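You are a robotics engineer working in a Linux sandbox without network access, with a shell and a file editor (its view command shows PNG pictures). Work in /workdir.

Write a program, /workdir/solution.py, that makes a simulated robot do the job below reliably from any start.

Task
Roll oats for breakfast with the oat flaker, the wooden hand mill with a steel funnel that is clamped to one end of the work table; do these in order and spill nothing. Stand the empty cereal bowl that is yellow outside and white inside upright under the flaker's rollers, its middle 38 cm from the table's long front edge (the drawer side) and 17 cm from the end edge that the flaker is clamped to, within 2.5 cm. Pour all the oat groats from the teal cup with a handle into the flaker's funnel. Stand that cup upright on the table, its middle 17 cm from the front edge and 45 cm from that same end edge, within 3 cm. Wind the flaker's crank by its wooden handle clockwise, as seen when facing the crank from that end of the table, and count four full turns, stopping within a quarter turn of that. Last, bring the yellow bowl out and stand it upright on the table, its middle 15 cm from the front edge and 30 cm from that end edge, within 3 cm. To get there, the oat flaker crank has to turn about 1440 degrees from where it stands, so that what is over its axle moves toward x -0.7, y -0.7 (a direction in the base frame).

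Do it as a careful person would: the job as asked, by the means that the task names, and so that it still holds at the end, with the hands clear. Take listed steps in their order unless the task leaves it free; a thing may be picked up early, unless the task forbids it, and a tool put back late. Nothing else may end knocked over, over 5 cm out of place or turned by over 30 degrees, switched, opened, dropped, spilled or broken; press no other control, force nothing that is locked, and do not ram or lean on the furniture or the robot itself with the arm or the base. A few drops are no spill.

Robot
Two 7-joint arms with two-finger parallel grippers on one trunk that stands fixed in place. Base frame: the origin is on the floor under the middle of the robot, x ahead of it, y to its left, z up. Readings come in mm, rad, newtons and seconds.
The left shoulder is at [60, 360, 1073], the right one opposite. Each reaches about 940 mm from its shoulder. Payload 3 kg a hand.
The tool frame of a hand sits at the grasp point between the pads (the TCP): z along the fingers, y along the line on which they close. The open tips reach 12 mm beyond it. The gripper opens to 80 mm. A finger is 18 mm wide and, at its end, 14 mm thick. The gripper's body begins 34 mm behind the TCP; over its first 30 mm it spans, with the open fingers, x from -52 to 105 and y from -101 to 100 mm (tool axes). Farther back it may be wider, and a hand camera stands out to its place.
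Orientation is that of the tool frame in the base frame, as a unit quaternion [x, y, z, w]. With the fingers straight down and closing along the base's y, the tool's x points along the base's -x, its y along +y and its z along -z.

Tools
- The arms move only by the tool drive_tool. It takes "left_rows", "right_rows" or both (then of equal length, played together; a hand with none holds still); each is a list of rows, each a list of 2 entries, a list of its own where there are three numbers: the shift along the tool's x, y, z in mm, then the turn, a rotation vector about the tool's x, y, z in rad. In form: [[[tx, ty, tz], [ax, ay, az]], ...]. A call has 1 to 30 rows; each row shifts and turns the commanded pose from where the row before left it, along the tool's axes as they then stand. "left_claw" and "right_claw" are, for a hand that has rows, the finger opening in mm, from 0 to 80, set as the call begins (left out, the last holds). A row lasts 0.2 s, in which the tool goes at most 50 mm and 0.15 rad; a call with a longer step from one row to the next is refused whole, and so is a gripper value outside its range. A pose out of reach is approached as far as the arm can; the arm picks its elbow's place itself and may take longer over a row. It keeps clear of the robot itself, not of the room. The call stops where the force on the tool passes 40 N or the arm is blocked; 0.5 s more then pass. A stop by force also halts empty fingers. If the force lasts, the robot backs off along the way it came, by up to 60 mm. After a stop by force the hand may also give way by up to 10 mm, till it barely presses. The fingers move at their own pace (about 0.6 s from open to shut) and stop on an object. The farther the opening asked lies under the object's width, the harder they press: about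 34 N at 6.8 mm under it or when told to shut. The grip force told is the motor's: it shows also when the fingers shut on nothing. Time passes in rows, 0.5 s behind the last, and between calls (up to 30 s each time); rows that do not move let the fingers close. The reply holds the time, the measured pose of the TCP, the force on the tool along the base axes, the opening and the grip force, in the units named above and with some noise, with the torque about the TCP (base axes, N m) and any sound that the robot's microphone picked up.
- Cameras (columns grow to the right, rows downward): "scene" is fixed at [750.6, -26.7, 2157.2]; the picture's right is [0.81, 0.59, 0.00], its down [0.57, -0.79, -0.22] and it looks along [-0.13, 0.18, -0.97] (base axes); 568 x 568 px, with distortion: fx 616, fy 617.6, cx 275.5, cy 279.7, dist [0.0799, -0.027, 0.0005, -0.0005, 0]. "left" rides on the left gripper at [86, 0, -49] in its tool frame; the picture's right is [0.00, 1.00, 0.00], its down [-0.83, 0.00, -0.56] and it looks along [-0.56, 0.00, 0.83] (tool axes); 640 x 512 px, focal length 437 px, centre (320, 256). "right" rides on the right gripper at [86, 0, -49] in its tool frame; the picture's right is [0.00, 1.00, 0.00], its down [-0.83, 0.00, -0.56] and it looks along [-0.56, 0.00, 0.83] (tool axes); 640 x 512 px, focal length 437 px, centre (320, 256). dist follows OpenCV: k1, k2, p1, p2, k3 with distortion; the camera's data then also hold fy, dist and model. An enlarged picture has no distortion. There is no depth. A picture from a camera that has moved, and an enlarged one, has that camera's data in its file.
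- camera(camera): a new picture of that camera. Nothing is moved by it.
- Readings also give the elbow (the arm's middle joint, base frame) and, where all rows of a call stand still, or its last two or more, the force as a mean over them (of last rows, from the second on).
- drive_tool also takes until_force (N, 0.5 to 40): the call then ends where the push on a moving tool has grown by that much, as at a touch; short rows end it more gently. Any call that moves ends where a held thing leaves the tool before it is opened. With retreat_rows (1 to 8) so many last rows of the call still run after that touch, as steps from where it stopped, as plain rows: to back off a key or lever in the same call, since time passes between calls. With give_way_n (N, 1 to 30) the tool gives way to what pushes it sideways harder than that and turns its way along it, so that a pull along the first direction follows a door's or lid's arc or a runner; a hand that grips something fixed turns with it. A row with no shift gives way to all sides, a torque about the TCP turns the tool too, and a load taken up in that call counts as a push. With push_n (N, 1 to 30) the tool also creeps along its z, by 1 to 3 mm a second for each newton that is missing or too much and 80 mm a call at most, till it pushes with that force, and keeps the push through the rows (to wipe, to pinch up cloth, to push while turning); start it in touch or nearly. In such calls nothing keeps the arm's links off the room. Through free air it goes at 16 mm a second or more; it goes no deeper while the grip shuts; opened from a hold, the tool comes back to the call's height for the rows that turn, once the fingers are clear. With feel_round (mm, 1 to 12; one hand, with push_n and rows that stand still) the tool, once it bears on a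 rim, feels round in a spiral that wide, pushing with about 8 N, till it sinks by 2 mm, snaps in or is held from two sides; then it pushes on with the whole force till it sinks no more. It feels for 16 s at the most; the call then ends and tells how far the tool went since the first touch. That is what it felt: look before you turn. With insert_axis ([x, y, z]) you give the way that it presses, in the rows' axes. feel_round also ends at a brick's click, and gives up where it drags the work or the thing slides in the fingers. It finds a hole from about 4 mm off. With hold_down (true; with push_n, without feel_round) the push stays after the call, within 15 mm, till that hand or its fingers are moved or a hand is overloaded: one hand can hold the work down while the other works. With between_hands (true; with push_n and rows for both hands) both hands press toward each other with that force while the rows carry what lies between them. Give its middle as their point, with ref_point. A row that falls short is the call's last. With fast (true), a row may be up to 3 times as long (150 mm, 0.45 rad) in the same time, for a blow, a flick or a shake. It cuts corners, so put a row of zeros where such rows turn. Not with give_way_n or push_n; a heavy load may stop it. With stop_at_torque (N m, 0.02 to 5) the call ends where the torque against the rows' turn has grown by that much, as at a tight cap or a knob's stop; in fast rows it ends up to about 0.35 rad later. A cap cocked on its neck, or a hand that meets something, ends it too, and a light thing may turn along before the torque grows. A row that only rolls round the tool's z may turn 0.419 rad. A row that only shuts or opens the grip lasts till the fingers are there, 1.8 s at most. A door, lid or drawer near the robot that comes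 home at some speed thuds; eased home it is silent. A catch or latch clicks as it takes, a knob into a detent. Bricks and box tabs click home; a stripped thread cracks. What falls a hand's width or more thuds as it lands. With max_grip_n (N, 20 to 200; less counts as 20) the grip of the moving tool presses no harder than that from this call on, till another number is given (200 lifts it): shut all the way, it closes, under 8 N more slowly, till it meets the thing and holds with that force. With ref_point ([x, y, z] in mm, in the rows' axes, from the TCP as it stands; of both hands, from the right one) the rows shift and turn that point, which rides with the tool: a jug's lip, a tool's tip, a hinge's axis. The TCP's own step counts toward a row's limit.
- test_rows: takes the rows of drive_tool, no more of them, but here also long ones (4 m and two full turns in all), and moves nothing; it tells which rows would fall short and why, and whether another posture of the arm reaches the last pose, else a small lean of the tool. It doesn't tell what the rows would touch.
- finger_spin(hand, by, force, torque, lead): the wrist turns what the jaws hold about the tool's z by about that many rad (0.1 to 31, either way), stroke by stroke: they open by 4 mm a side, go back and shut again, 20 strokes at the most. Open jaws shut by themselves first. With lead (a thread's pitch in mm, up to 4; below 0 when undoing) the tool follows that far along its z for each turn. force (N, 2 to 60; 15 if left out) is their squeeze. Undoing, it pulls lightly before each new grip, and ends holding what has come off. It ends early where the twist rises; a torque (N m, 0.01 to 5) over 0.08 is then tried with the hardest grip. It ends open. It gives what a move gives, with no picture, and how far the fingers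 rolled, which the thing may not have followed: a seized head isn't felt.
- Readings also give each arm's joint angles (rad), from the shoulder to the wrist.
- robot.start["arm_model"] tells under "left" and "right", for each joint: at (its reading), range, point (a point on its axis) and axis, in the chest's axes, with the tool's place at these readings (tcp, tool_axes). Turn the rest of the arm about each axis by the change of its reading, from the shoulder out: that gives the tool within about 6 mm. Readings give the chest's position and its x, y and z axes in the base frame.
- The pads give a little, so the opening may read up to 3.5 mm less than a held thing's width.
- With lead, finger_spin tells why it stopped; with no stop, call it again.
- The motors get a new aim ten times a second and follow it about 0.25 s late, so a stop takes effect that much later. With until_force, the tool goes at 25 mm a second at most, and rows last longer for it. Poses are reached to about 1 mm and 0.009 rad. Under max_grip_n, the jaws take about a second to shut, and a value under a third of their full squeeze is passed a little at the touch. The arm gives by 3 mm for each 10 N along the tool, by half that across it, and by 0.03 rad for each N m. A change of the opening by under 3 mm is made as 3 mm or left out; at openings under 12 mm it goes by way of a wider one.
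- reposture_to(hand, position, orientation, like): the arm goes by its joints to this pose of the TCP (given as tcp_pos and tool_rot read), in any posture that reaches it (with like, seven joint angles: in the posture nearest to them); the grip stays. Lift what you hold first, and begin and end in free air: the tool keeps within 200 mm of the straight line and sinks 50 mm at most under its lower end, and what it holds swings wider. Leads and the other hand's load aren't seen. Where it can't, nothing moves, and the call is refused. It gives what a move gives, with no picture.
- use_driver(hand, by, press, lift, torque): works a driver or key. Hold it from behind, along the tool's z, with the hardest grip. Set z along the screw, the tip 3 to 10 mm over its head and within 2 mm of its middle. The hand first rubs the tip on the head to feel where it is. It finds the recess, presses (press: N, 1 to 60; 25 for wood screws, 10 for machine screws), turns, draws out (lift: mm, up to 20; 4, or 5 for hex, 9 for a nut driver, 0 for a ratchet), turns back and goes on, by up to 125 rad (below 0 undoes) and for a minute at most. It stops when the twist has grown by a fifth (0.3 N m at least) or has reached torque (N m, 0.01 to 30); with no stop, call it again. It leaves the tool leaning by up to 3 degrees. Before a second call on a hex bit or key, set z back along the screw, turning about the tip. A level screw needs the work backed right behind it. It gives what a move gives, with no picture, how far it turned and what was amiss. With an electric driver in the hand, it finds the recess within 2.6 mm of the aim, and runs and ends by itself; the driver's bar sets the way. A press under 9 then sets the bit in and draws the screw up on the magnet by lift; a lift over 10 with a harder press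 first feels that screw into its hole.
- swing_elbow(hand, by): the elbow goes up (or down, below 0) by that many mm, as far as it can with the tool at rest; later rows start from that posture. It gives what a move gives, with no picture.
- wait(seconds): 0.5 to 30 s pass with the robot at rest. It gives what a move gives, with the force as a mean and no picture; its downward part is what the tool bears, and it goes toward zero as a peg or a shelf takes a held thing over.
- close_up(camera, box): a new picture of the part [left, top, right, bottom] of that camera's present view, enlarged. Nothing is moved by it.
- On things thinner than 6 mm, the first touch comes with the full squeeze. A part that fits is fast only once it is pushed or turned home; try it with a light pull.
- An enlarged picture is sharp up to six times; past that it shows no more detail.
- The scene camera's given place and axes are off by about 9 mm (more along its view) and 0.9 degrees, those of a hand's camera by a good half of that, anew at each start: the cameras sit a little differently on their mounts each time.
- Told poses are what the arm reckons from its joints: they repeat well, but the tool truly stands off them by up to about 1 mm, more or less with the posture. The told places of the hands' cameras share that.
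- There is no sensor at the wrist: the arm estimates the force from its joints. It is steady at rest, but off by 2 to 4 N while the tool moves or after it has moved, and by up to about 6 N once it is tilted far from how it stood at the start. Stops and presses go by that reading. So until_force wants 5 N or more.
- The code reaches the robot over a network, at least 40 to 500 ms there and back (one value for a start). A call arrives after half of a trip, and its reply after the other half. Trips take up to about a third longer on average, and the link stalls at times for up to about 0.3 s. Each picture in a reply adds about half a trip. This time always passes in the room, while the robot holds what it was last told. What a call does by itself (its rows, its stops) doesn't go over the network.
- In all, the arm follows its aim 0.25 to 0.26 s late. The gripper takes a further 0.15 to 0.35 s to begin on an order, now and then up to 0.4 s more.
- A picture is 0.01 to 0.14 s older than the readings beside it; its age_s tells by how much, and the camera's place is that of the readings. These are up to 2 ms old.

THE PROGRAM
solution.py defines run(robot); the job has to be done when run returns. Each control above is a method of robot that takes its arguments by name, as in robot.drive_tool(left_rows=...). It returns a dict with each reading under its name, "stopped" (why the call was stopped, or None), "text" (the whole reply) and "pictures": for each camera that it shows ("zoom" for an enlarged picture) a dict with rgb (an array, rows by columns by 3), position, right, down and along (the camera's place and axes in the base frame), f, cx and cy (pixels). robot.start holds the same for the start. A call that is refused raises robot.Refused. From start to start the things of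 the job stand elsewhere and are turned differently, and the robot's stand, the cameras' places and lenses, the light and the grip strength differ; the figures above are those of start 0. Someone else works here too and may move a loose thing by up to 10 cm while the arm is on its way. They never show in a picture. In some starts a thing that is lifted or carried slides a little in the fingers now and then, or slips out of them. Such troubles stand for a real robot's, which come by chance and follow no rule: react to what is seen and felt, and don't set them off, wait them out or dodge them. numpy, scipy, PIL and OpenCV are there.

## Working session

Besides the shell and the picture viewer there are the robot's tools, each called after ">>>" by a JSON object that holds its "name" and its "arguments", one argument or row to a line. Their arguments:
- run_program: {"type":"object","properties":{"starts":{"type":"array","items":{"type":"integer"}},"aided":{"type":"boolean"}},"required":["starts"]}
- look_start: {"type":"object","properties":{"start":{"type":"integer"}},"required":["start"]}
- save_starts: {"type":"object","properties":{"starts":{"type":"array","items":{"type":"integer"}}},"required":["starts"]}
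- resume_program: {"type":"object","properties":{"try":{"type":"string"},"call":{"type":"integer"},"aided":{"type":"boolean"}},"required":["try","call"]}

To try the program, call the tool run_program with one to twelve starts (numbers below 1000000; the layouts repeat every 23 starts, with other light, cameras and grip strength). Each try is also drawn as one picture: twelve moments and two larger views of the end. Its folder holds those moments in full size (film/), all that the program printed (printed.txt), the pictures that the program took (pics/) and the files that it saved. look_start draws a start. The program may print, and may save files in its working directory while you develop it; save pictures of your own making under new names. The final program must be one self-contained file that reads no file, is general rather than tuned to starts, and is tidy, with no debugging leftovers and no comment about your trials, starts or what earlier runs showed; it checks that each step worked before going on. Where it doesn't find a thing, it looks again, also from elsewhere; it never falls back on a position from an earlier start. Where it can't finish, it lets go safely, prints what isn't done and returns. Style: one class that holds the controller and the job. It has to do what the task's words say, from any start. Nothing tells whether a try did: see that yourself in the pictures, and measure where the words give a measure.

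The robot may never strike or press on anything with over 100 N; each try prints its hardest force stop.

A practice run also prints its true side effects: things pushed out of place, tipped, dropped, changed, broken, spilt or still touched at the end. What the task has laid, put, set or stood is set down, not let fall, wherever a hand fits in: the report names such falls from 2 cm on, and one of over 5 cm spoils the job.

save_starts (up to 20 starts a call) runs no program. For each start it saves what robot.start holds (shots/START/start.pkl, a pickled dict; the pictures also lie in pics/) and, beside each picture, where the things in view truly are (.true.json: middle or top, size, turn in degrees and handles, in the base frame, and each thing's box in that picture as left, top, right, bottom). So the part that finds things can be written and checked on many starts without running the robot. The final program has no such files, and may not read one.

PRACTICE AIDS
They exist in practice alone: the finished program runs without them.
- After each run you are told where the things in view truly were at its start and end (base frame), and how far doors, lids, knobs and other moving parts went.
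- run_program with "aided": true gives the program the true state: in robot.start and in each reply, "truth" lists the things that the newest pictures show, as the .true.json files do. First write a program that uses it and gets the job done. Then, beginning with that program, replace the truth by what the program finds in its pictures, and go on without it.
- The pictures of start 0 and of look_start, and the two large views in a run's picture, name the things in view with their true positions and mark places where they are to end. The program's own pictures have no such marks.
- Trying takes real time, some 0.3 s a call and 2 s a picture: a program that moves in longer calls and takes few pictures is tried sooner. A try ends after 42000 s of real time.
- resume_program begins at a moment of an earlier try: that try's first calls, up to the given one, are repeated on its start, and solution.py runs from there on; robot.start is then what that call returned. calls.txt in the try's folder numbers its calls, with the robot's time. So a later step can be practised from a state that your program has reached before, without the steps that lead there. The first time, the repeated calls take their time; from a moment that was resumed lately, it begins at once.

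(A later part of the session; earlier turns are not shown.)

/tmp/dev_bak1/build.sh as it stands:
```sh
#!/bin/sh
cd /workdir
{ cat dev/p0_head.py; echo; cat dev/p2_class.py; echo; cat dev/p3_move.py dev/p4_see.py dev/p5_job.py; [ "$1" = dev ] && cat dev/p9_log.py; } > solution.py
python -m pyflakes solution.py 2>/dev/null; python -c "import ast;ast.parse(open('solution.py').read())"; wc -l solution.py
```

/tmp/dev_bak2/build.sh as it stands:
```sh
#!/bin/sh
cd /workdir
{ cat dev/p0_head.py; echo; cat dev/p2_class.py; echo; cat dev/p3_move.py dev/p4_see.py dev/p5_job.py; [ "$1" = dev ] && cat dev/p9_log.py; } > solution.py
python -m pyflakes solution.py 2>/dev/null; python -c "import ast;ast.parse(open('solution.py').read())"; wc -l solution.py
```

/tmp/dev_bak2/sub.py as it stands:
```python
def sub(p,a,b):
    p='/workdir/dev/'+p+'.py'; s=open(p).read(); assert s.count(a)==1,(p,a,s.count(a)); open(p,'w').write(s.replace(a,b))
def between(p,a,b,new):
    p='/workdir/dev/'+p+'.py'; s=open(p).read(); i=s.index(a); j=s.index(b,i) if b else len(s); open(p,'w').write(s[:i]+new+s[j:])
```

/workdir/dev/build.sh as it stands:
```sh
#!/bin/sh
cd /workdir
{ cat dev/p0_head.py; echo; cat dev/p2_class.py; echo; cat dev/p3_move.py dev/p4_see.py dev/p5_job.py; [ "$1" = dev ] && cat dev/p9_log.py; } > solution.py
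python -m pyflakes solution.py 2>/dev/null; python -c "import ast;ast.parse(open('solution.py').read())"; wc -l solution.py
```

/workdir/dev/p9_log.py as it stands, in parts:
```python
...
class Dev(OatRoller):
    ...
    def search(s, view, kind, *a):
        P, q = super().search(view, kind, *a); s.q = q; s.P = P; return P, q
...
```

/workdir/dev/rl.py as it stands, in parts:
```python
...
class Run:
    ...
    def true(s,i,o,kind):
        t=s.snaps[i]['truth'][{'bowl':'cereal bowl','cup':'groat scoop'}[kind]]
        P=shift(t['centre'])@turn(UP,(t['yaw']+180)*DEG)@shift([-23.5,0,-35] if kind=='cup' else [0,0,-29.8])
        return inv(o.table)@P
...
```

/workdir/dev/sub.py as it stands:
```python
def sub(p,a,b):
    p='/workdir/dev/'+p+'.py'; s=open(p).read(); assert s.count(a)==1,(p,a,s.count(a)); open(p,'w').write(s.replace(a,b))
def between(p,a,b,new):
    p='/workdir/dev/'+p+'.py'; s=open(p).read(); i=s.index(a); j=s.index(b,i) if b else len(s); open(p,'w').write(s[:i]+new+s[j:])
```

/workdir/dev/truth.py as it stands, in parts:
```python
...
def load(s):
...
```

```bash
cd /workdir; cat dev/truth.py; cat > /tmp/a.py <<'E'
import json,glob,numpy as np,collections,sys
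sys.path.insert(0,'/workdir/dev'); import truth as TR
np.set_printoptions(suppress=True,precision=0,linewidth=220)
u=np.array([1,-1,0])/2**.5; v=np.array([1,1,0])/2**.5
D=collections.defaultdict(list)
for s in range(23):
    d,t=TR.load(s); seen={}
    for f in glob.glob(f'/workdir/shots/{s}/**/*.true.json',recursive=True):
        J=json.load(open(f)); J=J if isinstance(J,list) else J.get('things',J)
        for x in J:
            c=np.array(x.get('centre',x.get('top',x.get('middle'))),float)-t['corner']
            key=(x['name'],); p=np.array([c@u,c@v,c[2]])
            seen[(x['name'],tuple((p/10).round()))]=(p,x.get('size'),x.get('yaw'))
    for (n,_),val in seen.items(): D[n].append((s,)+val)
for n,L in D.items():
    P=np.array([x[1] for x in L]); print(n,len(L),'min',P.min(0),'max',P.max(0),'size',L[0][2],'yaw',sorted(set(x[3] for x in L if x[3] is not None))[:6])
for s in range(23):
    d,t=TR.load(s); print(s,[np.array([(t[k]-t['corner'])@u,(t[k]-t['corner'])@v]) for k in('bowl','cup')],t['corner'])
E
python /tmp/a.py
```

```text
import json,pickle,numpy as np
u=np.array([1,-1,0])/2**.5; v=np.array([1,1,0])/2**.5; B=np.column_stack([u,v,[0,0,1]])
def load(s):
    T={}
    for c in ['scene','left','right']:
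        for t in json.load(open(f'/workdir/shots/{s}/pics/000_{c}.true.json'))['things']: T.setdefault(t['name'],t)
    c=np.array(T['work table']['top'])-950*u-400*v
    a=np.radians(T['groat scoop']['yaw']); 
    cup=np.array(T['groat scoop']['centre'])+23.5*np.array([np.cos(a),np.sin(a),0]); cup[2]=900
    bowl=np.array(T['cereal bowl']['centre']); bowl[2]=900
    return pickle.load(open(f'/workdir/shots/{s}/start.pkl','rb')),dict(corner=c,cup=cup,bowl=bowl,hopper=np.array(T['oat flaker hopper']['centre']),T=T)
cereal bowl 23 min [76. 99. 30.] max [263. 210.  30.] size [144.0, 137.0, 59.0] yaw [-135.0, -131.0, -127.0, -126.0, -60.0, -59.0]
work table 23 min [950. 400.   0.] max [950. 400.   0.] size [1800.0, 740.0] yaw [-45.0]
groat scoop 23 min [241.  43.  35.] max [586. 312.  35.] size [115.0, 68.0, 70.0] yaw [-135.0]
oat flaker hopper 23 min [ 80. 399. 271.] max [ 80. 400. 271.] size [120.0, 114.0, 61.0] yaw [-135.0]
oat flaker crank 23 min [-58. 399. 114.] max [-57. 399. 114.] size None yaw []
0 [array([147., 116.]), array([380.,  27.])] [410.  57. 900.]
1 [array([158., 109.]), array([285.,  99.])] [233. -49. 900.]
2 [array([ 85., 179.]), array([480.,  19.])] [304. -49. 900.]
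3 [array([ 76., 181.]), array([241.,  74.])] [ 233. -120.  900.]
4 [array([143., 189.]), array([451.,  90.])] [ 445. -120.  900.]
5 [array([203., 195.]), array([462., 153.])] [ 233. -120.  900.]
6 [array([200., 163.]), array([407., 119.])] [ 374. -120.  900.]
7 [array([263., 164.]), array([578., 159.])] [233. -49. 900.]
8 [array([132., 150.]), array([307., 168.])] [233. -49. 900.]
9 [array([ 83., 120.]), array([265., 212.])] [233. -49. 900.]
10 [array([133.,  99.]), array([543., 156.])] [ 445. -120.  900.]
11 [array([117., 167.]), array([345., 263.])] [ 304. -120.  900.]
12 [array([153., 112.]), array([374.,  24.])] [374. -49. 900.]
13 [array([225., 155.]), array([586.,  55.])] [233. -49. 900.]
14 [array([186., 210.]), array([350., 220.])] [374.  92. 900.]
15 [array([ 79., 168.]), array([307., 273.])] [ 162. -120.  900.]
16 [array([192., 195.]), array([493.,  93.])] [304.  21. 900.]
17 [array([248., 138.]), array([396., 114.])] [233. -49. 900.]
18 [array([143., 102.]), array([440.,  19.])] [374.  21. 900.]
19 [array([174., 128.]), array([519., 138.])] [374. -49. 900.]
20 [array([223., 112.]), array([535.,  93.])] [374.  21. 900.]
21 [array([157., 165.]), array([525., 168.])] [304. -49. 900.]
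22 [array([238., 159.]), array([292., 288.])] [ 304. -120.  900.]
```

```bash
cd /workdir; cat > /tmp/a.py <<'E'
import re,glob,numpy as np
np.set_printoptions(suppress=True,precision=0)
n=0
for f in sorted(glob.glob('/workdir/runs/01[2-8]*/dev.txt')):
    last={}; aided=False
    for l in open(f):
        w=l.split()
        if len(w)>4 and w[2]=='grasp' and w[4] in('cup','bowl'): last[w[4]]=None; last['h'+w[4]]=True
        if len(w)>2 and w[2] in('release','LOST'): last['hcup']=last['hbowl']=False; 
        m=re.search(r'sight (\w+) (\w+) .*TRUE \[(.*?)\] h(\S+)',l)
        if m:
            aided=True; k=m[2]; p=np.array(m[3].split(),float)
            if last.get(k) is not None and np.linalg.norm(p-last[k][0])>12: print(f.split('/')[-2],w[0],w[1],k,last[k][0],last[k][1],'->',p,m[4],'d %.0f'%np.linalg.norm(p-last[k][0]))
            last[k]=(p,m[4])
    n+=aided
print(n)
E
python /tmp/a.py; python - <<'E'
import pickle,numpy as np,glob
np.set_printoptions(suppress=True,precision=0)
seen={}
for f in sorted(glob.glob('/workdir/runs/018*/log.pkl')):
    L=pickle.load(open(f,'rb')); Ti=np.linalg.inv(L['T'])
    for s in L['snaps']:
        for n,t in s['truth'].items():
            c=t.get('centre',t.get('top'))
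            if c is None or n in('cereal bowl','groat scoop','oat flaker crank'): continue
            p=(Ti@np.r_[c,1])[:3]; seen.setdefault((n,tuple((p/30).round())),(p,t.get('size'),t.get('yaw')))
for k,v in sorted(seen.items()): print(k[0],*v)
E
```

```text
012_start15 #104 t176 bowl [173. 380.  30.] 162 -> [198. 336.  30.] 162 d 51
012_start15 #107 t180 bowl [198. 336.  30.] 162 -> [214. 310.  30.] 162 d 30
012_start18 #107 t213 cup [452. 169.  35.] 17 -> [456. 104.  35.] 13 d 65
012_start7 #23 t30 bowl [263. 164.  30.] -4 -> [240. 216.  30.] -4 d 57
013_start23 #25 t40 bowl [147. 116.  30.] 17 -> [ 86. 102.  30.] 17 d 63
013_start25 #25 t44 bowl [ 84. 179.  30.] -20 -> [166. 188.  30.] -21 d 82
017_start130 #25 t34 bowl [ 79. 168.  30.] -104 -> [ 79. 242.  30.] -106 d 74
50
barley jar [275. 740.  75.] [84.0, 84.0, 150.0] -45.0
cutting board [520. 341.   7.] [240.0, 130.0, 14.0] -45.0
juice glass [350. 500.  45.] [68.0, 65.0, 90.0] -135.0
left work table drawer [ 401.  244. -141.] None None
lentils jar [ 45. 741.  75.] [84.0, 84.0, 150.0] -45.0
lentils jar [ 56. 740.  75.] [84.0, 84.0, 150.0] -45.0
lentils jar [125. 699. 745.] [90.0, 90.0, 190.0] -46.0
lentils jar [138. 741.  75.] [84.0, 84.0, 150.0] -45.0
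lentils jar [177. 740.  75.] [84.0, 84.0, 150.0] -45.0
nut dish [790. 345.  21.] [150.0, 143.0, 42.0] -134.0
nut dish [789. 346.  21.] [150.0, 143.0, 42.0] -134.0
oat flaker hopper [ 80. 400. 271.] [120.0, 114.0, 61.0] -135.0
oats jar [164. 739.  75.] [84.0, 84.0, 150.0] -45.0
oats jar [166. 740.  75.] [84.0, 84.0, 150.0] -45.0
oats jar [248. 740.  75.] [84.0, 84.0, 150.0] -45.0
oats jar [273. 739.  75.] [84.0, 84.0, 150.0] -45.0
oats jar [287. 740.  75.] [84.0, 84.0, 150.0] -45.0
orange half [440. 340.  32.] [74.0, 74.0, 37.0] -135.0
orange half [520. 341.  32.] [74.0, 74.0, 37.0] -135.0
orange half [600. 340.  32.] [74.0, 74.0, 37.0] -135.0
porridge bowl [104. 580.  31.] [110.0, 105.0, 61.0] -58.0
porridge bowl [105. 580.  31.] [110.0, 105.0, 61.0] -58.0
porridge bowl [188. 580.  31.] [110.0, 105.0, 61.0] -58.0
porridge bowl [212. 580.  31.] [110.0, 105.0, 61.0] -58.0
porridge bowl [227. 580.  31.] [110.0, 105.0, 61.0] -58.0
walnut [765. 326.  32.] [32.0, 30.0, 32.0] 75.0
walnut [765. 363.  32.] [32.0, 30.0, 32.0] 5.0
walnut [765. 327.  32.] [32.0, 30.0, 32.0] 75.0
walnut [800. 315.  32.] [32.0, 30.0, 32.0] 145.0
walnut [799. 374.  32.] [32.0, 30.0, 32.0] -65.0
walnut [799. 375.  32.] [32.0, 30.0, 32.0] -65.0
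work table [950. 400.   0.] [1800.0, 740.0] -45.0
```

```bash
cd /workdir; cat > /tmp/e.py <<'E'
exec(open('/workdir/dev/sub.py').read())
between('p0_head','ROOM_BOXES = [','''              ([400, 560, 0], [1900, 800, 600]),''','''ROOM_BOXES = [([395, 272, 0], [1900, 500, 16]),          # the table's middle and back, with other things
              ([398, 298, 0], [1900, 500, 55]), ([710, 265, 0], [1900, 500, 55]),
              ([312, 462, 0], [1900, 500, 95]), ([0, 490, 0], [1900, 800, 130]), ([0, 640, 0], [400, 800, 220]),
''')
E
python /tmp/e.py; sed -n 42,56p dev/p0_head.py; export OMP_NUM_THREADS=1
(python dev/fake.py $(seq 0 2 114) > /tmp/f1.txt 2>&1 &  python dev/fake.py $(seq 1 2 115) > /tmp/f2.txt 2>&1; wait); echo finished
```

```text
# Obstacles, as low corner and high corner.
FLAKER_BOXES = [([-90, -46, 0], [-57, 46, 250]), ([-90, -50, 135], [66, 50, 245]),
                ([-100, -38, -120], [0, 38, 12]), ([-60, -60, 245], [60, 60, 262])]
TABLE_BOX = ([0, 0, -900], [1900, 800, 0])
ROOM_BOXES = [([395, 272, 0], [1900, 500, 16]),          # the table's middle and back, with other things
              ([398, 298, 0], [1900, 500, 55]), ([710, 265, 0], [1900, 500, 55]),
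              ([312, 462, 0], [1900, 500, 95]), ([0, 490, 0], [1900, 800, 130]), ([0, 640, 0], [400, 800, 220]),
              ([400, 560, 0], [1900, 800, 600]),
              ([20, 570, 600], [1900, 800, 1500]), ([220, 620, 470], [1900, 800, 600]),    # the shelves
              ([-2000, 800, -900], [2000, 900, 1500]),   # the wall
              ([-2000, 745, 0], [-80, 800, 250]),        # the door's handle
              ([-2000, -2000, -900], [2000, 800, -160])]   # all that is as low as the robot's trunk
WORK_MIDDLE = np.array([300.0, 200.0, 0.0])              # of the free part of the table
FREE_PLACES = [np.array([u, v, 0.0]) for u in (120, 210, 300) for v in (105, 195)]
Still running in the background as job /tmp/bash_jobs.1000/876ce55c5b2b (pid 8523).
```

```bash
cat /tmp/f1.txt /tmp/f2.txt | sort -n | grep -E "Stopped|NONE|NOROUTE|NOLOOK|short|Trace|Error" | cut -c1-260; cat /tmp/f1.txt /tmp/f2.txt | wc -l
```

```text
53 stand [573. 177.] bowl [343. 170.] cup [513. 229.] 22s Stopped: the cup could not be emptied into the funnel. Not done: pouri | tran r0.7, pour NONE, tran NONE, tran NONE
56 stand [785. 106.] bowl [145.  70.] cup [610. 200.] 17s Stopped: the cup could not be emptied into the funnel. Not done: pouri | tran r0.7, pour NONE, tran NONE, tran NONE
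61 stand [502. 106.] bowl [78. 88.] cup [208. 283.] 47s Done | tran NONE, tran r0.3, tran r1.6, pour r2.6, wind r8.9, tran r0.7
64 stand [714. 247.] bowl [206. 123.] cup [487.  43.] 49s Done | tran r0.7, pour NONE, tran r5.5, pour l5.3, wind l2.5, tran r0.8
90
```

```bash
cat /tmp/f1.txt /tmp/f2.txt | sort -n | grep -E "Stopped|NONE|NOROUTE|NOLOOK|short|Trace|Error" | cut -c1-260; cat /tmp/f1.txt /tmp/f2.txt | wc -l; cat /tmp/f1.txt /tmp/f2.txt | sort -n | head -23 | cut -c1-220; cd /workdir; sh dev/build.sh dev
```

```text
53 stand [573. 177.] bowl [343. 170.] cup [513. 229.] 22s Stopped: the cup could not be emptied into the funnel. Not done: pouri | tran r0.7, pour NONE, tran NONE, tran NONE
56 stand [785. 106.] bowl [145.  70.] cup [610. 200.] 17s Stopped: the cup could not be emptied into the funnel. Not done: pouri | tran r0.7, pour NONE, tran NONE, tran NONE
61 stand [502. 106.] bowl [78. 88.] cup [208. 283.] 47s Done | tran NONE, tran r0.3, tran r1.6, pour r2.6, wind r8.9, tran r0.7
64 stand [714. 247.] bowl [206. 123.] cup [487.  43.] 49s Done | tran r0.7, pour NONE, tran r5.5, pour l5.3, wind l2.5, tran r0.8
91 stand [644. 106.] bowl [281. 133.] cup [254. 373.] 45s Done | tran NONE, tran r0.9, tran r0.7, pour r3.2, wind l2.9, tran r0.7
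107 stand [502. 106.] bowl [ 68. 106.] cup [232. 243.] 46s Done | tran NONE, tran r0.2, tran r2.0, pour r2.6, wind r8.9, tran r1.0
113 stand [644. 177.] bowl [193. 184.] cup [564. 230.] 19s Stopped: the cup could not be emptied into the funnel. Not done: pouri | tran r0.7, pour NONE, tran NONE, tran NONE
114 stand [644. 106.] bowl [253. 122.] cup [213. 297.] 74s Done | tran NONE, tran NONE, tran r0.3, tran NONE, tran r1.8, tran r0.8, pour l4.5, tran r0.2, wind l2.9, tran r0.9
115 stand [750. 283.] bowl [79. 62.] cup [418.  27.] 42s Done | tran r1.4, pour NONE, tran r2.6, pour l3.9, wind l2.6, tran r2.1
116
0 stand [750. 283.] bowl [147. 116.] cup [380.  27.] 45s Done | tran r1.5, pour l10.9, tran r2.6, pour l3.9, wind l2.6, tran r2.1
1 stand [573. 177.] bowl [158. 109.] cup [285.  99.] 34s Done | tran r1.5, pour r3.0, wind l4.2, tran r0.8
2 stand [644. 177.] bowl [ 85. 179.] cup [480.  19.] 33s Done | tran r0.9, pour r3.1, wind l2.7, tran r0.8
3 stand [573. 106.] bowl [ 76. 181.] cup [241.  74.] 36s Done | tran r2.5, tran r0.7, pour r3.2, wind l4.7, tran r0.7
4 stand [785. 106.] bowl [143. 189.] cup [451.  90.] 53s Done | tran r0.9, pour r6.2, tran r3.1, pour l4.6, tran r0.2, wind l2.5, tran r1.2
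5 stand [573. 106.] bowl [203. 195.] cup [462. 153.] 38s Done | tran r0.7, pour r4.2, wind l4.7, tran r1.0
6 stand [714. 106.] bowl [200. 163.] cup [407. 119.] 37s Done | tran r0.7, pour r3.4, wind l2.6, tran r0.6
7 stand [573. 177.] bowl [263. 164.] cup [578. 159.] 33s Done | tran r0.7, pour r3.3, wind l4.2, tran r0.8
8 stand [573. 177.] bowl [132. 150.] cup [307. 168.] 36s Done | tran r1.0, pour r3.1, wind l4.2, tran r1.3
9 stand [573. 177.] bowl [ 83. 120.] cup [265. 212.] 34s Done | tran r1.7, pour r3.3, wind l4.2, tran r1.0
10 stand [785. 106.] bowl [133.  99.] cup [543. 156.] 54s Done | tran r0.8, pour r6.7, tran r3.2, pour l4.6, tran r0.2, wind l2.5, tran r1.3
11 stand [644. 106.] bowl [117. 167.] cup [345. 263.] 57s Done | tran r0.9, pour r5.5, tran r3.1, pour r3.0, wind l2.9, tran r0.8
12 stand [714. 177.] bowl [153. 112.] cup [374.  24.] 35s Done | tran r0.7, pour r4.5, wind l2.6, tran r0.9
13 stand [573. 177.] bowl [225. 155.] cup [586.  55.] 37s Done | tran r0.7, tran r0.7, pour r3.3, wind l4.2, tran r0.7
14 stand [714. 318.] bowl [186. 210.] cup [350. 220.] 44s Done | tran r1.4, pour l5.7, tran r2.4, pour l2.6, wind l2.6, tran r1.6
15 stand [502. 106.] bowl [ 79. 168.] cup [307. 273.] 63s Done | tran r1.3, pour l5.1, tran r2.7, pour l3.0, wind r8.9, tran r1.2
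16 stand [644. 247.] bowl [192. 195.] cup [493.  93.] 49s Done | tran r0.7, pour r5.3, tran r2.7, pour r3.3, wind l2.6, tran r1.0
17 stand [573. 177.] bowl [248. 138.] cup [396. 114.] 35s Done | tran r0.6, pour r2.9, wind l4.2, tran r0.6
18 stand [714. 247.] bowl [143. 102.] cup [440.  19.] 48s Done | tran r0.7, pour r9.3, tran r5.5, pour l5.3, wind l2.5, tran r1.1
19 stand [714. 177.] bowl [174. 128.] cup [519. 138.] 31s Done | tran r0.6, pour r4.7, wind l2.6, tran r0.9
20 stand [714. 247.] bowl [223. 112.] cup [535.  93.] 48s Done | tran r0.7, pour r9.0, tran r5.5, pour l5.3, wind l2.5, tran r1.2
21 stand [644. 177.] bowl [157. 165.] cup [525. 168.] 34s Done | tran r0.7, pour r3.2, wind l2.7, tran r0.8
22 stand [644. 106.] bowl [238. 159.] cup [292. 288.] 53s Done | tran r1.6, pour r6.3, tran r2.8, pour r2.9, wind l2.9, tran r1.1
1495 solution.py
```

>>> {"name": "run_program", "arguments": {
  "starts": [107,130,176,199,154,156,157,158,160,161,164,165],
  "aided": true
}}

```text
start 107: the program ran to its end; ended at 531 s after 269 calls; force stops 0; side effects: none; picture: runs/021_start107/film.png
truly, at the start (base frame, mm): cereal bowl middle [337.0, -57.0, 930.0], turned 31.0 degrees; work table top [1117.0, -509.0, 900.0], turned -45.0 degrees; groat scoop middle [589.0, -128.0, 935.0], turned -135.0 degrees; oat flaker hopper middle [502.0, 106.0, 1171.0], turned -135.0 degrees; oat flaker crank middle [404.0, 202.0, 1014.0], turned to 0.0 degrees (shut 0.0, open 360.0)
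truly, at the end (base frame, mm): cereal bowl middle [476.0, -219.0, 930.0], turned -9.0 degrees; work table top [1117.0, -509.0, 900.0], turned -45.0 degrees; groat scoop middle [610.0, -327.0, 935.0], turned 133.0 degrees; oat flaker hopper middle [502.0, 106.0, 1171.0], turned -135.0 degrees; oat flaker crank middle [405.0, 203.0, 1014.0], turned to 1440.8 degrees (shut 0.0, open 360.0)
truly, parts that move: oat flaker crank turns from 0 (shut) to 360 (open) degrees: 0 at the start, 0 to 1440.8 on the way, 1440.8 at the end; left work table drawer slides from 0 (shut) to 429 (open) mm: 0 at the start, 0 to 0 on the way, 0 at the end
Done: the oats are rolled, and the cup and the bowl stand at their places.

start 130: the program ran to its end; ended at 544 s after 272 calls; force stops 0; side effects: none; picture: runs/021_start130/film.png
truly, at the start (base frame, mm): cereal bowl middle [337.0, -57.0, 930.0], turned 31.0 degrees; work table top [1117.0, -509.0, 900.0], turned -45.0 degrees; groat scoop middle [589.0, -128.0, 935.0], turned -135.0 degrees; oat flaker hopper middle [502.0, 106.0, 1171.0], turned -135.0 degrees; oat flaker crank middle [404.0, 202.0, 1014.0], turned to 0.0 degrees (shut 0.0, open 360.0)
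truly, at the end (base frame, mm): cereal bowl middle [476.0, -220.0, 930.0], turned -12.0 degrees; work table top [1117.0, -509.0, 900.0], turned -45.0 degrees; groat scoop middle [601.0, -325.0, 935.0], turned 134.0 degrees; oat flaker hopper middle [502.0, 106.0, 1171.0], turned -135.0 degrees; oat flaker crank middle [405.0, 203.0, 1014.0], turned to 1441.4 degrees (shut 0.0, open 360.0)
truly, parts that move: oat flaker crank turns from 0 (shut) to 360 (open) degrees: 0 at the start, -0.2 to 1441.4 on the way, 1441.4 at the end; left work table drawer slides from 0 (shut) to 429 (open) mm: 0 at the start, 0 to 0 on the way, 0 at the end
Done: the oats are rolled, and the cup and the bowl stand at their places.

start 176: the program ran to its end; ended at 116 s after 60 calls; force stops 0; side effects: none; picture: runs/021_start176/film.png
truly, at the start (base frame, mm): cereal bowl middle [337.0, -57.0, 930.0], turned 31.0 degrees; work table top [1117.0, -509.0, 900.0], turned -45.0 degrees; groat scoop middle [589.0, -128.0, 935.0], turned -135.0 degrees; oat flaker hopper middle [502.0, 106.0, 1171.0], turned -135.0 degrees; oat flaker crank middle [404.0, 202.0, 1014.0], turned to 0.0 degrees (shut 0.0, open 360.0)
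truly, at the end (base frame, mm): cereal bowl middle [630.0, 20.0, 930.0], turned -26.0 degrees; work table top [1117.0, -509.0, 900.0], turned -45.0 degrees; groat scoop middle [535.0, -192.0, 935.0], turned -167.0 degrees; oat flaker hopper middle [502.0, 106.0, 1171.0], turned -135.0 degrees; oat flaker crank middle [404.0, 202.0, 1014.0], turned to 0.0 degrees (shut 0.0, open 360.0)
truly, parts that move: oat flaker crank turns from 0 (shut) to 360 (open) degrees: 0 at the start, 0 to 0 on the way, 0 at the end; left work table drawer slides from 0 (shut) to 429 (open) mm: 0 at the start, 0 to 0 on the way, 0 at the end
Stopped: the bowl could not be brought to its place. Not done: standing the bowl under the rollers; pouring the groats into the funnel; standing the cup at its place; winding the crank; bringing the bowl out.

start 199: the program ran to its end; ended at 609 s after 283 calls; force stops 0; side effects: none; picture: runs/021_start199/film.png
truly, at the start (base frame, mm): cereal bowl middle [337.0, -57.0, 930.0], turned 31.0 degrees; work table top [1117.0, -509.0, 900.0], turned -45.0 degrees; groat scoop middle [589.0, -128.0, 935.0], turned -135.0 degrees; oat flaker hopper middle [502.0, 106.0, 1171.0], turned -135.0 degrees; oat flaker crank middle [404.0, 202.0, 1014.0], turned to 0.0 degrees (shut 0.0, open 360.0)
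truly, at the end (base frame, mm): cereal bowl middle [474.0, -223.0, 930.0], turned -25.0 degrees; groat scoop middle [607.0, -325.0, 935.0], turned 135.0 degrees; oat flaker hopper middle [502.0, 106.0, 1171.0], turned -135.0 degrees; oat flaker crank middle [404.0, 202.0, 1014.0], turned to 1439.4 degrees (shut 0.0, open 360.0)
truly, parts that move: oat flaker crank turns from 0 (shut) to 360 (open) degrees: 0 at the start, -0.6 to 1439.4 on the way, 1439.4 at the end; left work table drawer slides from 0 (shut) to 429 (open) mm: 0 at the start, 0 to 0 on the way, 0 at the end
Done: the oats are rolled, and the cup and the bowl stand at their places.

start 154: the program ran to its end; ended at 532 s after 265 calls; force stops 0; side effects: none; picture: runs/021_start154/film.png
truly, at the start (base frame, mm): cereal bowl middle [578.0, 23.0, 930.0], turned 150.0 degrees; work table top [1259.0, -367.0, 900.0], turned -45.0 degrees; groat scoop middle [735.0, -245.0, 935.0], turned -135.0 degrees; oat flaker hopper middle [643.0, 248.0, 1171.0], turned -135.0 degrees; oat flaker crank middle [546.0, 344.0, 1014.0], turned to 0.0 degrees (shut 0.0, open 360.0)
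truly, at the end (base frame, mm): cereal bowl middle [622.0, -87.0, 930.0], turned 126.0 degrees; groat scoop middle [752.0, -176.0, 935.0], turned 178.0 degrees; oat flaker hopper middle [643.0, 248.0, 1171.0], turned -135.0 degrees; oat flaker crank middle [546.0, 345.0, 1014.0], turned to 1441.3 degrees (shut 0.0, open 360.0)
truly, parts that move: oat flaker crank turns from 0 (shut) to 360 (open) degrees: 0 at the start, -0.1 to 1441.3 on the way, 1441.3 at the end; left work table drawer slides from 0 (shut) to 429 (open) mm: 0 at the start, 0 to 0 on the way, 0 at the end
Done: the oats are rolled, and the cup and the bowl stand at their places.

start 156: the program ran to its end; ended at 485 s after 260 calls; force stops 0; side effects: none; picture: runs/021_start156/film.png
truly, at the start (base frame, mm): cereal bowl middle [548.0, -8.0, 930.0], turned -59.0 degrees; work table top [1329.0, -367.0, 900.0], turned -45.0 degrees; groat scoop middle [716.0, -260.0, 935.0], turned -135.0 degrees; oat flaker hopper middle [714.0, 248.0, 1171.0], turned -135.0 degrees; oat flaker crank middle [616.0, 344.0, 1014.0], turned to 0.0 degrees (shut 0.0, open 360.0)
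truly, at the end (base frame, mm): cereal bowl middle [690.0, -81.0, 930.0], turned -83.0 degrees; groat scoop middle [821.0, -180.0, 935.0], turned 152.0 degrees; oat flaker hopper middle [714.0, 248.0, 1171.0], turned -135.0 degrees; oat flaker crank middle [614.0, 342.0, 1014.0], turned to 1437.4 degrees (shut 0.0, open 360.0)
truly, parts that move: oat flaker crank turns from 0 (shut) to 360 (open) degrees: 0 at the start, 0 to 1437.4 on the way, 1437.4 at the end; left work table drawer slides from 0 (shut) to 429 (open) mm: 0 at the start, 0 to 0 on the way, 0 at the end
Done: the oats are rolled, and the cup and the bowl stand at their places.

start 157: the program ran to its end; ended at 559 s after 308 calls; force stops 0; side effects: none; picture: runs/021_start157/film.png
truly, at the start (base frame, mm): cereal bowl middle [588.0, -81.0, 930.0], turned -127.0 degrees; work table top [1329.0, -438.0, 900.0], turned -45.0 degrees; groat scoop middle [856.0, -302.0, 935.0], turned -135.0 degrees; oat flaker hopper middle [714.0, 177.0, 1171.0], turned -135.0 degrees; oat flaker crank middle [616.0, 273.0, 1014.0], turned to 0.0 degrees (shut 0.0, open 360.0)
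truly, at the end (base frame, mm): cereal bowl middle [692.0, -155.0, 930.0], turned -117.0 degrees; groat scoop middle [822.0, -248.0, 935.0], turned 176.0 degrees; oat flaker hopper middle [714.0, 177.0, 1171.0], turned -135.0 degrees; oat flaker crank middle [616.0, 273.0, 1014.0], turned to 1439.8 degrees (shut 0.0, open 360.0)
truly, parts that move: oat flaker crank turns from 0 (shut) to 360 (open) degrees: 0 at the start, 0 to 1439.8 on the way, 1439.8 at the end; left work table drawer slides from 0 (shut) to 429 (open) mm: 0 at the start, 0 to 0 on the way, 0 at the end
Done: the oats are rolled, and the cup and the bowl stand at their places.

start 158: the program ran to its end; ended at 637 s after 280 calls; force stops 0; side effects: none; picture: runs/021_start158/film.png
truly, at the start (base frame, mm): cereal bowl middle [611.0, -58.0, 930.0], turned 139.0 degrees; work table top [1329.0, -367.0, 900.0], turned -45.0 degrees; groat scoop middle [835.0, -275.0, 935.0], turned -135.0 degrees; oat flaker hopper middle [714.0, 248.0, 1171.0], turned -135.0 degrees; oat flaker crank middle [616.0, 344.0, 1014.0], turned to 0.0 degrees (shut 0.0, open 360.0)
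truly, at the end (base frame, mm): cereal bowl middle [692.0, -82.0, 930.0], turned 124.0 degrees; groat scoop middle [825.0, -179.0, 935.0], turned 154.0 degrees; oat flaker hopper middle [714.0, 248.0, 1171.0], turned -135.0 degrees; oat flaker crank middle [616.0, 344.0, 1014.0], turned to 1440.3 degrees (shut 0.0, open 360.0)
truly, parts that move: oat flaker crank turns from 0 (shut) to 360 (open) degrees: 0 at the start, 0 to 1440.3 on the way, 1440.3 at the end; left work table drawer slides from 0 (shut) to 429 (open) mm: 0 at the start, 0 to 0 on the way, 0 at the end; door lever turns from 0 (shut) to 40 (open) degrees: -0 at the start, -0 to -0 on the way, -0 at the end
Done: the oats are rolled, and the cup and the bowl stand at their places.

start 160: the program ran to its end; ended at 562 s after 256 calls; force stops 0; side effects: none; picture: runs/021_start160/film.png
truly, at the start (base frame, mm): cereal bowl middle [585.0, -176.0, 930.0], turned -131.0 degrees; work table top [1259.0, -509.0, 900.0], turned -45.0 degrees; groat scoop middle [732.0, -106.0, 935.0], turned -135.0 degrees; oat flaker hopper middle [643.0, 106.0, 1171.0], turned -135.0 degrees; oat flaker crank middle [546.0, 202.0, 1014.0], turned to 0.0 degrees (shut 0.0, open 360.0)
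truly, at the end (base frame, mm): cereal bowl middle [621.0, -224.0, 930.0], turned -154.0 degrees; groat scoop middle [752.0, -307.0, 935.0], turned -126.0 degrees; oat flaker hopper middle [643.0, 106.0, 1171.0], turned -135.0 degrees; oat flaker crank middle [546.0, 203.0, 1014.0], turned to 1440.3 degrees (shut 0.0, open 360.0)
truly, parts that move: oat flaker crank turns from 0 (shut) to 360 (open) degrees: 0 at the start, 0 to 1440.3 on the way, 1440.3 at the end; left work table drawer slides from 0 (shut) to 429 (open) mm: 0 at the start, 0 to 0 on the way, 0 at the end
Done: the oats are rolled, and the cup and the bowl stand at their places.

start 161: the program ran to its end; ended at 591 s after 283 calls; force stops 0; side effects: none; picture: runs/021_start161/film.png
truly, at the start (base frame, mm): cereal bowl middle [597.0, 35.0, 930.0], turned 152.0 degrees; work table top [1365.0, -332.0, 900.0], turned -45.0 degrees; groat scoop middle [715.0, -176.0, 935.0], turned -135.0 degrees; oat flaker hopper middle [750.0, 283.0, 1171.0], turned -135.0 degrees; oat flaker crank middle [652.0, 379.0, 1014.0], turned to 0.0 degrees (shut 0.0, open 360.0)
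truly, at the end (base frame, mm): cereal bowl middle [729.0, -51.0, 930.0], turned 155.0 degrees; groat scoop middle [862.0, -146.0, 935.0], turned 157.0 degrees; oat flaker hopper middle [750.0, 283.0, 1171.0], turned -135.0 degrees; oat flaker crank middle [652.0, 379.0, 1014.0], turned to 1439.9 degrees (shut 0.0, open 360.0)
truly, parts that move: oat flaker crank turns from 0 (shut) to 360 (open) degrees: 0 at the start, 0 to 1439.9 on the way, 1439.9 at the end; left work table drawer slides from 0 (shut) to 429 (open) mm: 0 at the start, 0 to 0 on the way, 0 at the end
Done: the oats are rolled, and the cup and the bowl stand at their places.

start 164: the program ran to its end; ended at 486 s after 247 calls; force stops 0; side effects: none; picture: runs/021_start164/film.png
truly, at the start (base frame, mm): cereal bowl middle [415.0, -46.0, 930.0], turned -126.0 degrees; work table top [1188.0, -509.0, 900.0], turned -45.0 degrees; groat scoop middle [473.0, -222.0, 935.0], turned -135.0 degrees; oat flaker hopper middle [573.0, 106.0, 1171.0], turned -135.0 degrees; oat flaker crank middle [475.0, 202.0, 1014.0], turned to 0.0 degrees (shut 0.0, open 360.0)
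truly, at the end (base frame, mm): cereal bowl middle [553.0, -228.0, 930.0], turned 143.0 degrees; groat scoop middle [685.0, -313.0, 935.0], turned -149.0 degrees; oat flaker hopper middle [573.0, 106.0, 1171.0], turned -135.0 degrees; oat flaker crank middle [475.0, 202.0, 1014.0], turned to 1439.7 degrees (shut 0.0, open 360.0)
truly, parts that move: oat flaker crank turns from 0 (shut) to 360 (open) degrees: 0 at the start, 0 to 1439.7 on the way, 1439.7 at the end; left work table drawer slides from 0 (shut) to 429 (open) mm: 0 at the start, 0 to 0 on the way, 0 at the end
Done: the oats are rolled, and the cup and the bowl stand at their places.

start 165: the program ran to its end; ended at 540 s after 284 calls; force stops 0; side effects: none; picture: runs/021_start165/film.png
truly, at the start (base frame, mm): cereal bowl middle [680.0, -88.0, 930.0], turned 132.0 degrees; work table top [1400.0, -509.0, 900.0], turned -45.0 degrees; groat scoop middle [845.0, -359.0, 935.0], turned -135.0 degrees; oat flaker hopper middle [785.0, 106.0, 1171.0], turned -135.0 degrees; oat flaker crank middle [687.0, 202.0, 1014.0], turned to 0.0 degrees (shut 0.0, open 360.0)
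truly, at the end (base frame, mm): cereal bowl middle [764.0, -226.0, 930.0], turned 102.0 degrees; groat scoop middle [896.0, -322.0, 935.0], turned 156.0 degrees; oat flaker hopper middle [785.0, 106.0, 1171.0], turned -135.0 degrees; oat flaker crank middle [687.0, 202.0, 1014.0], turned to 1439.4 degrees (shut 0.0, open 360.0)
truly, parts that move: oat flaker crank turns from 0 (shut) to 360 (open) degrees: 0 at the start, 0 to 1439.4 on the way, 1439.4 at the end; left work table drawer slides from 0 (shut) to 429 (open) mm: 0 at the start, 0 to 0 on the way, 0 at the end
Done: the oats are rolled, and the cup and the bowl stand at their places.
```

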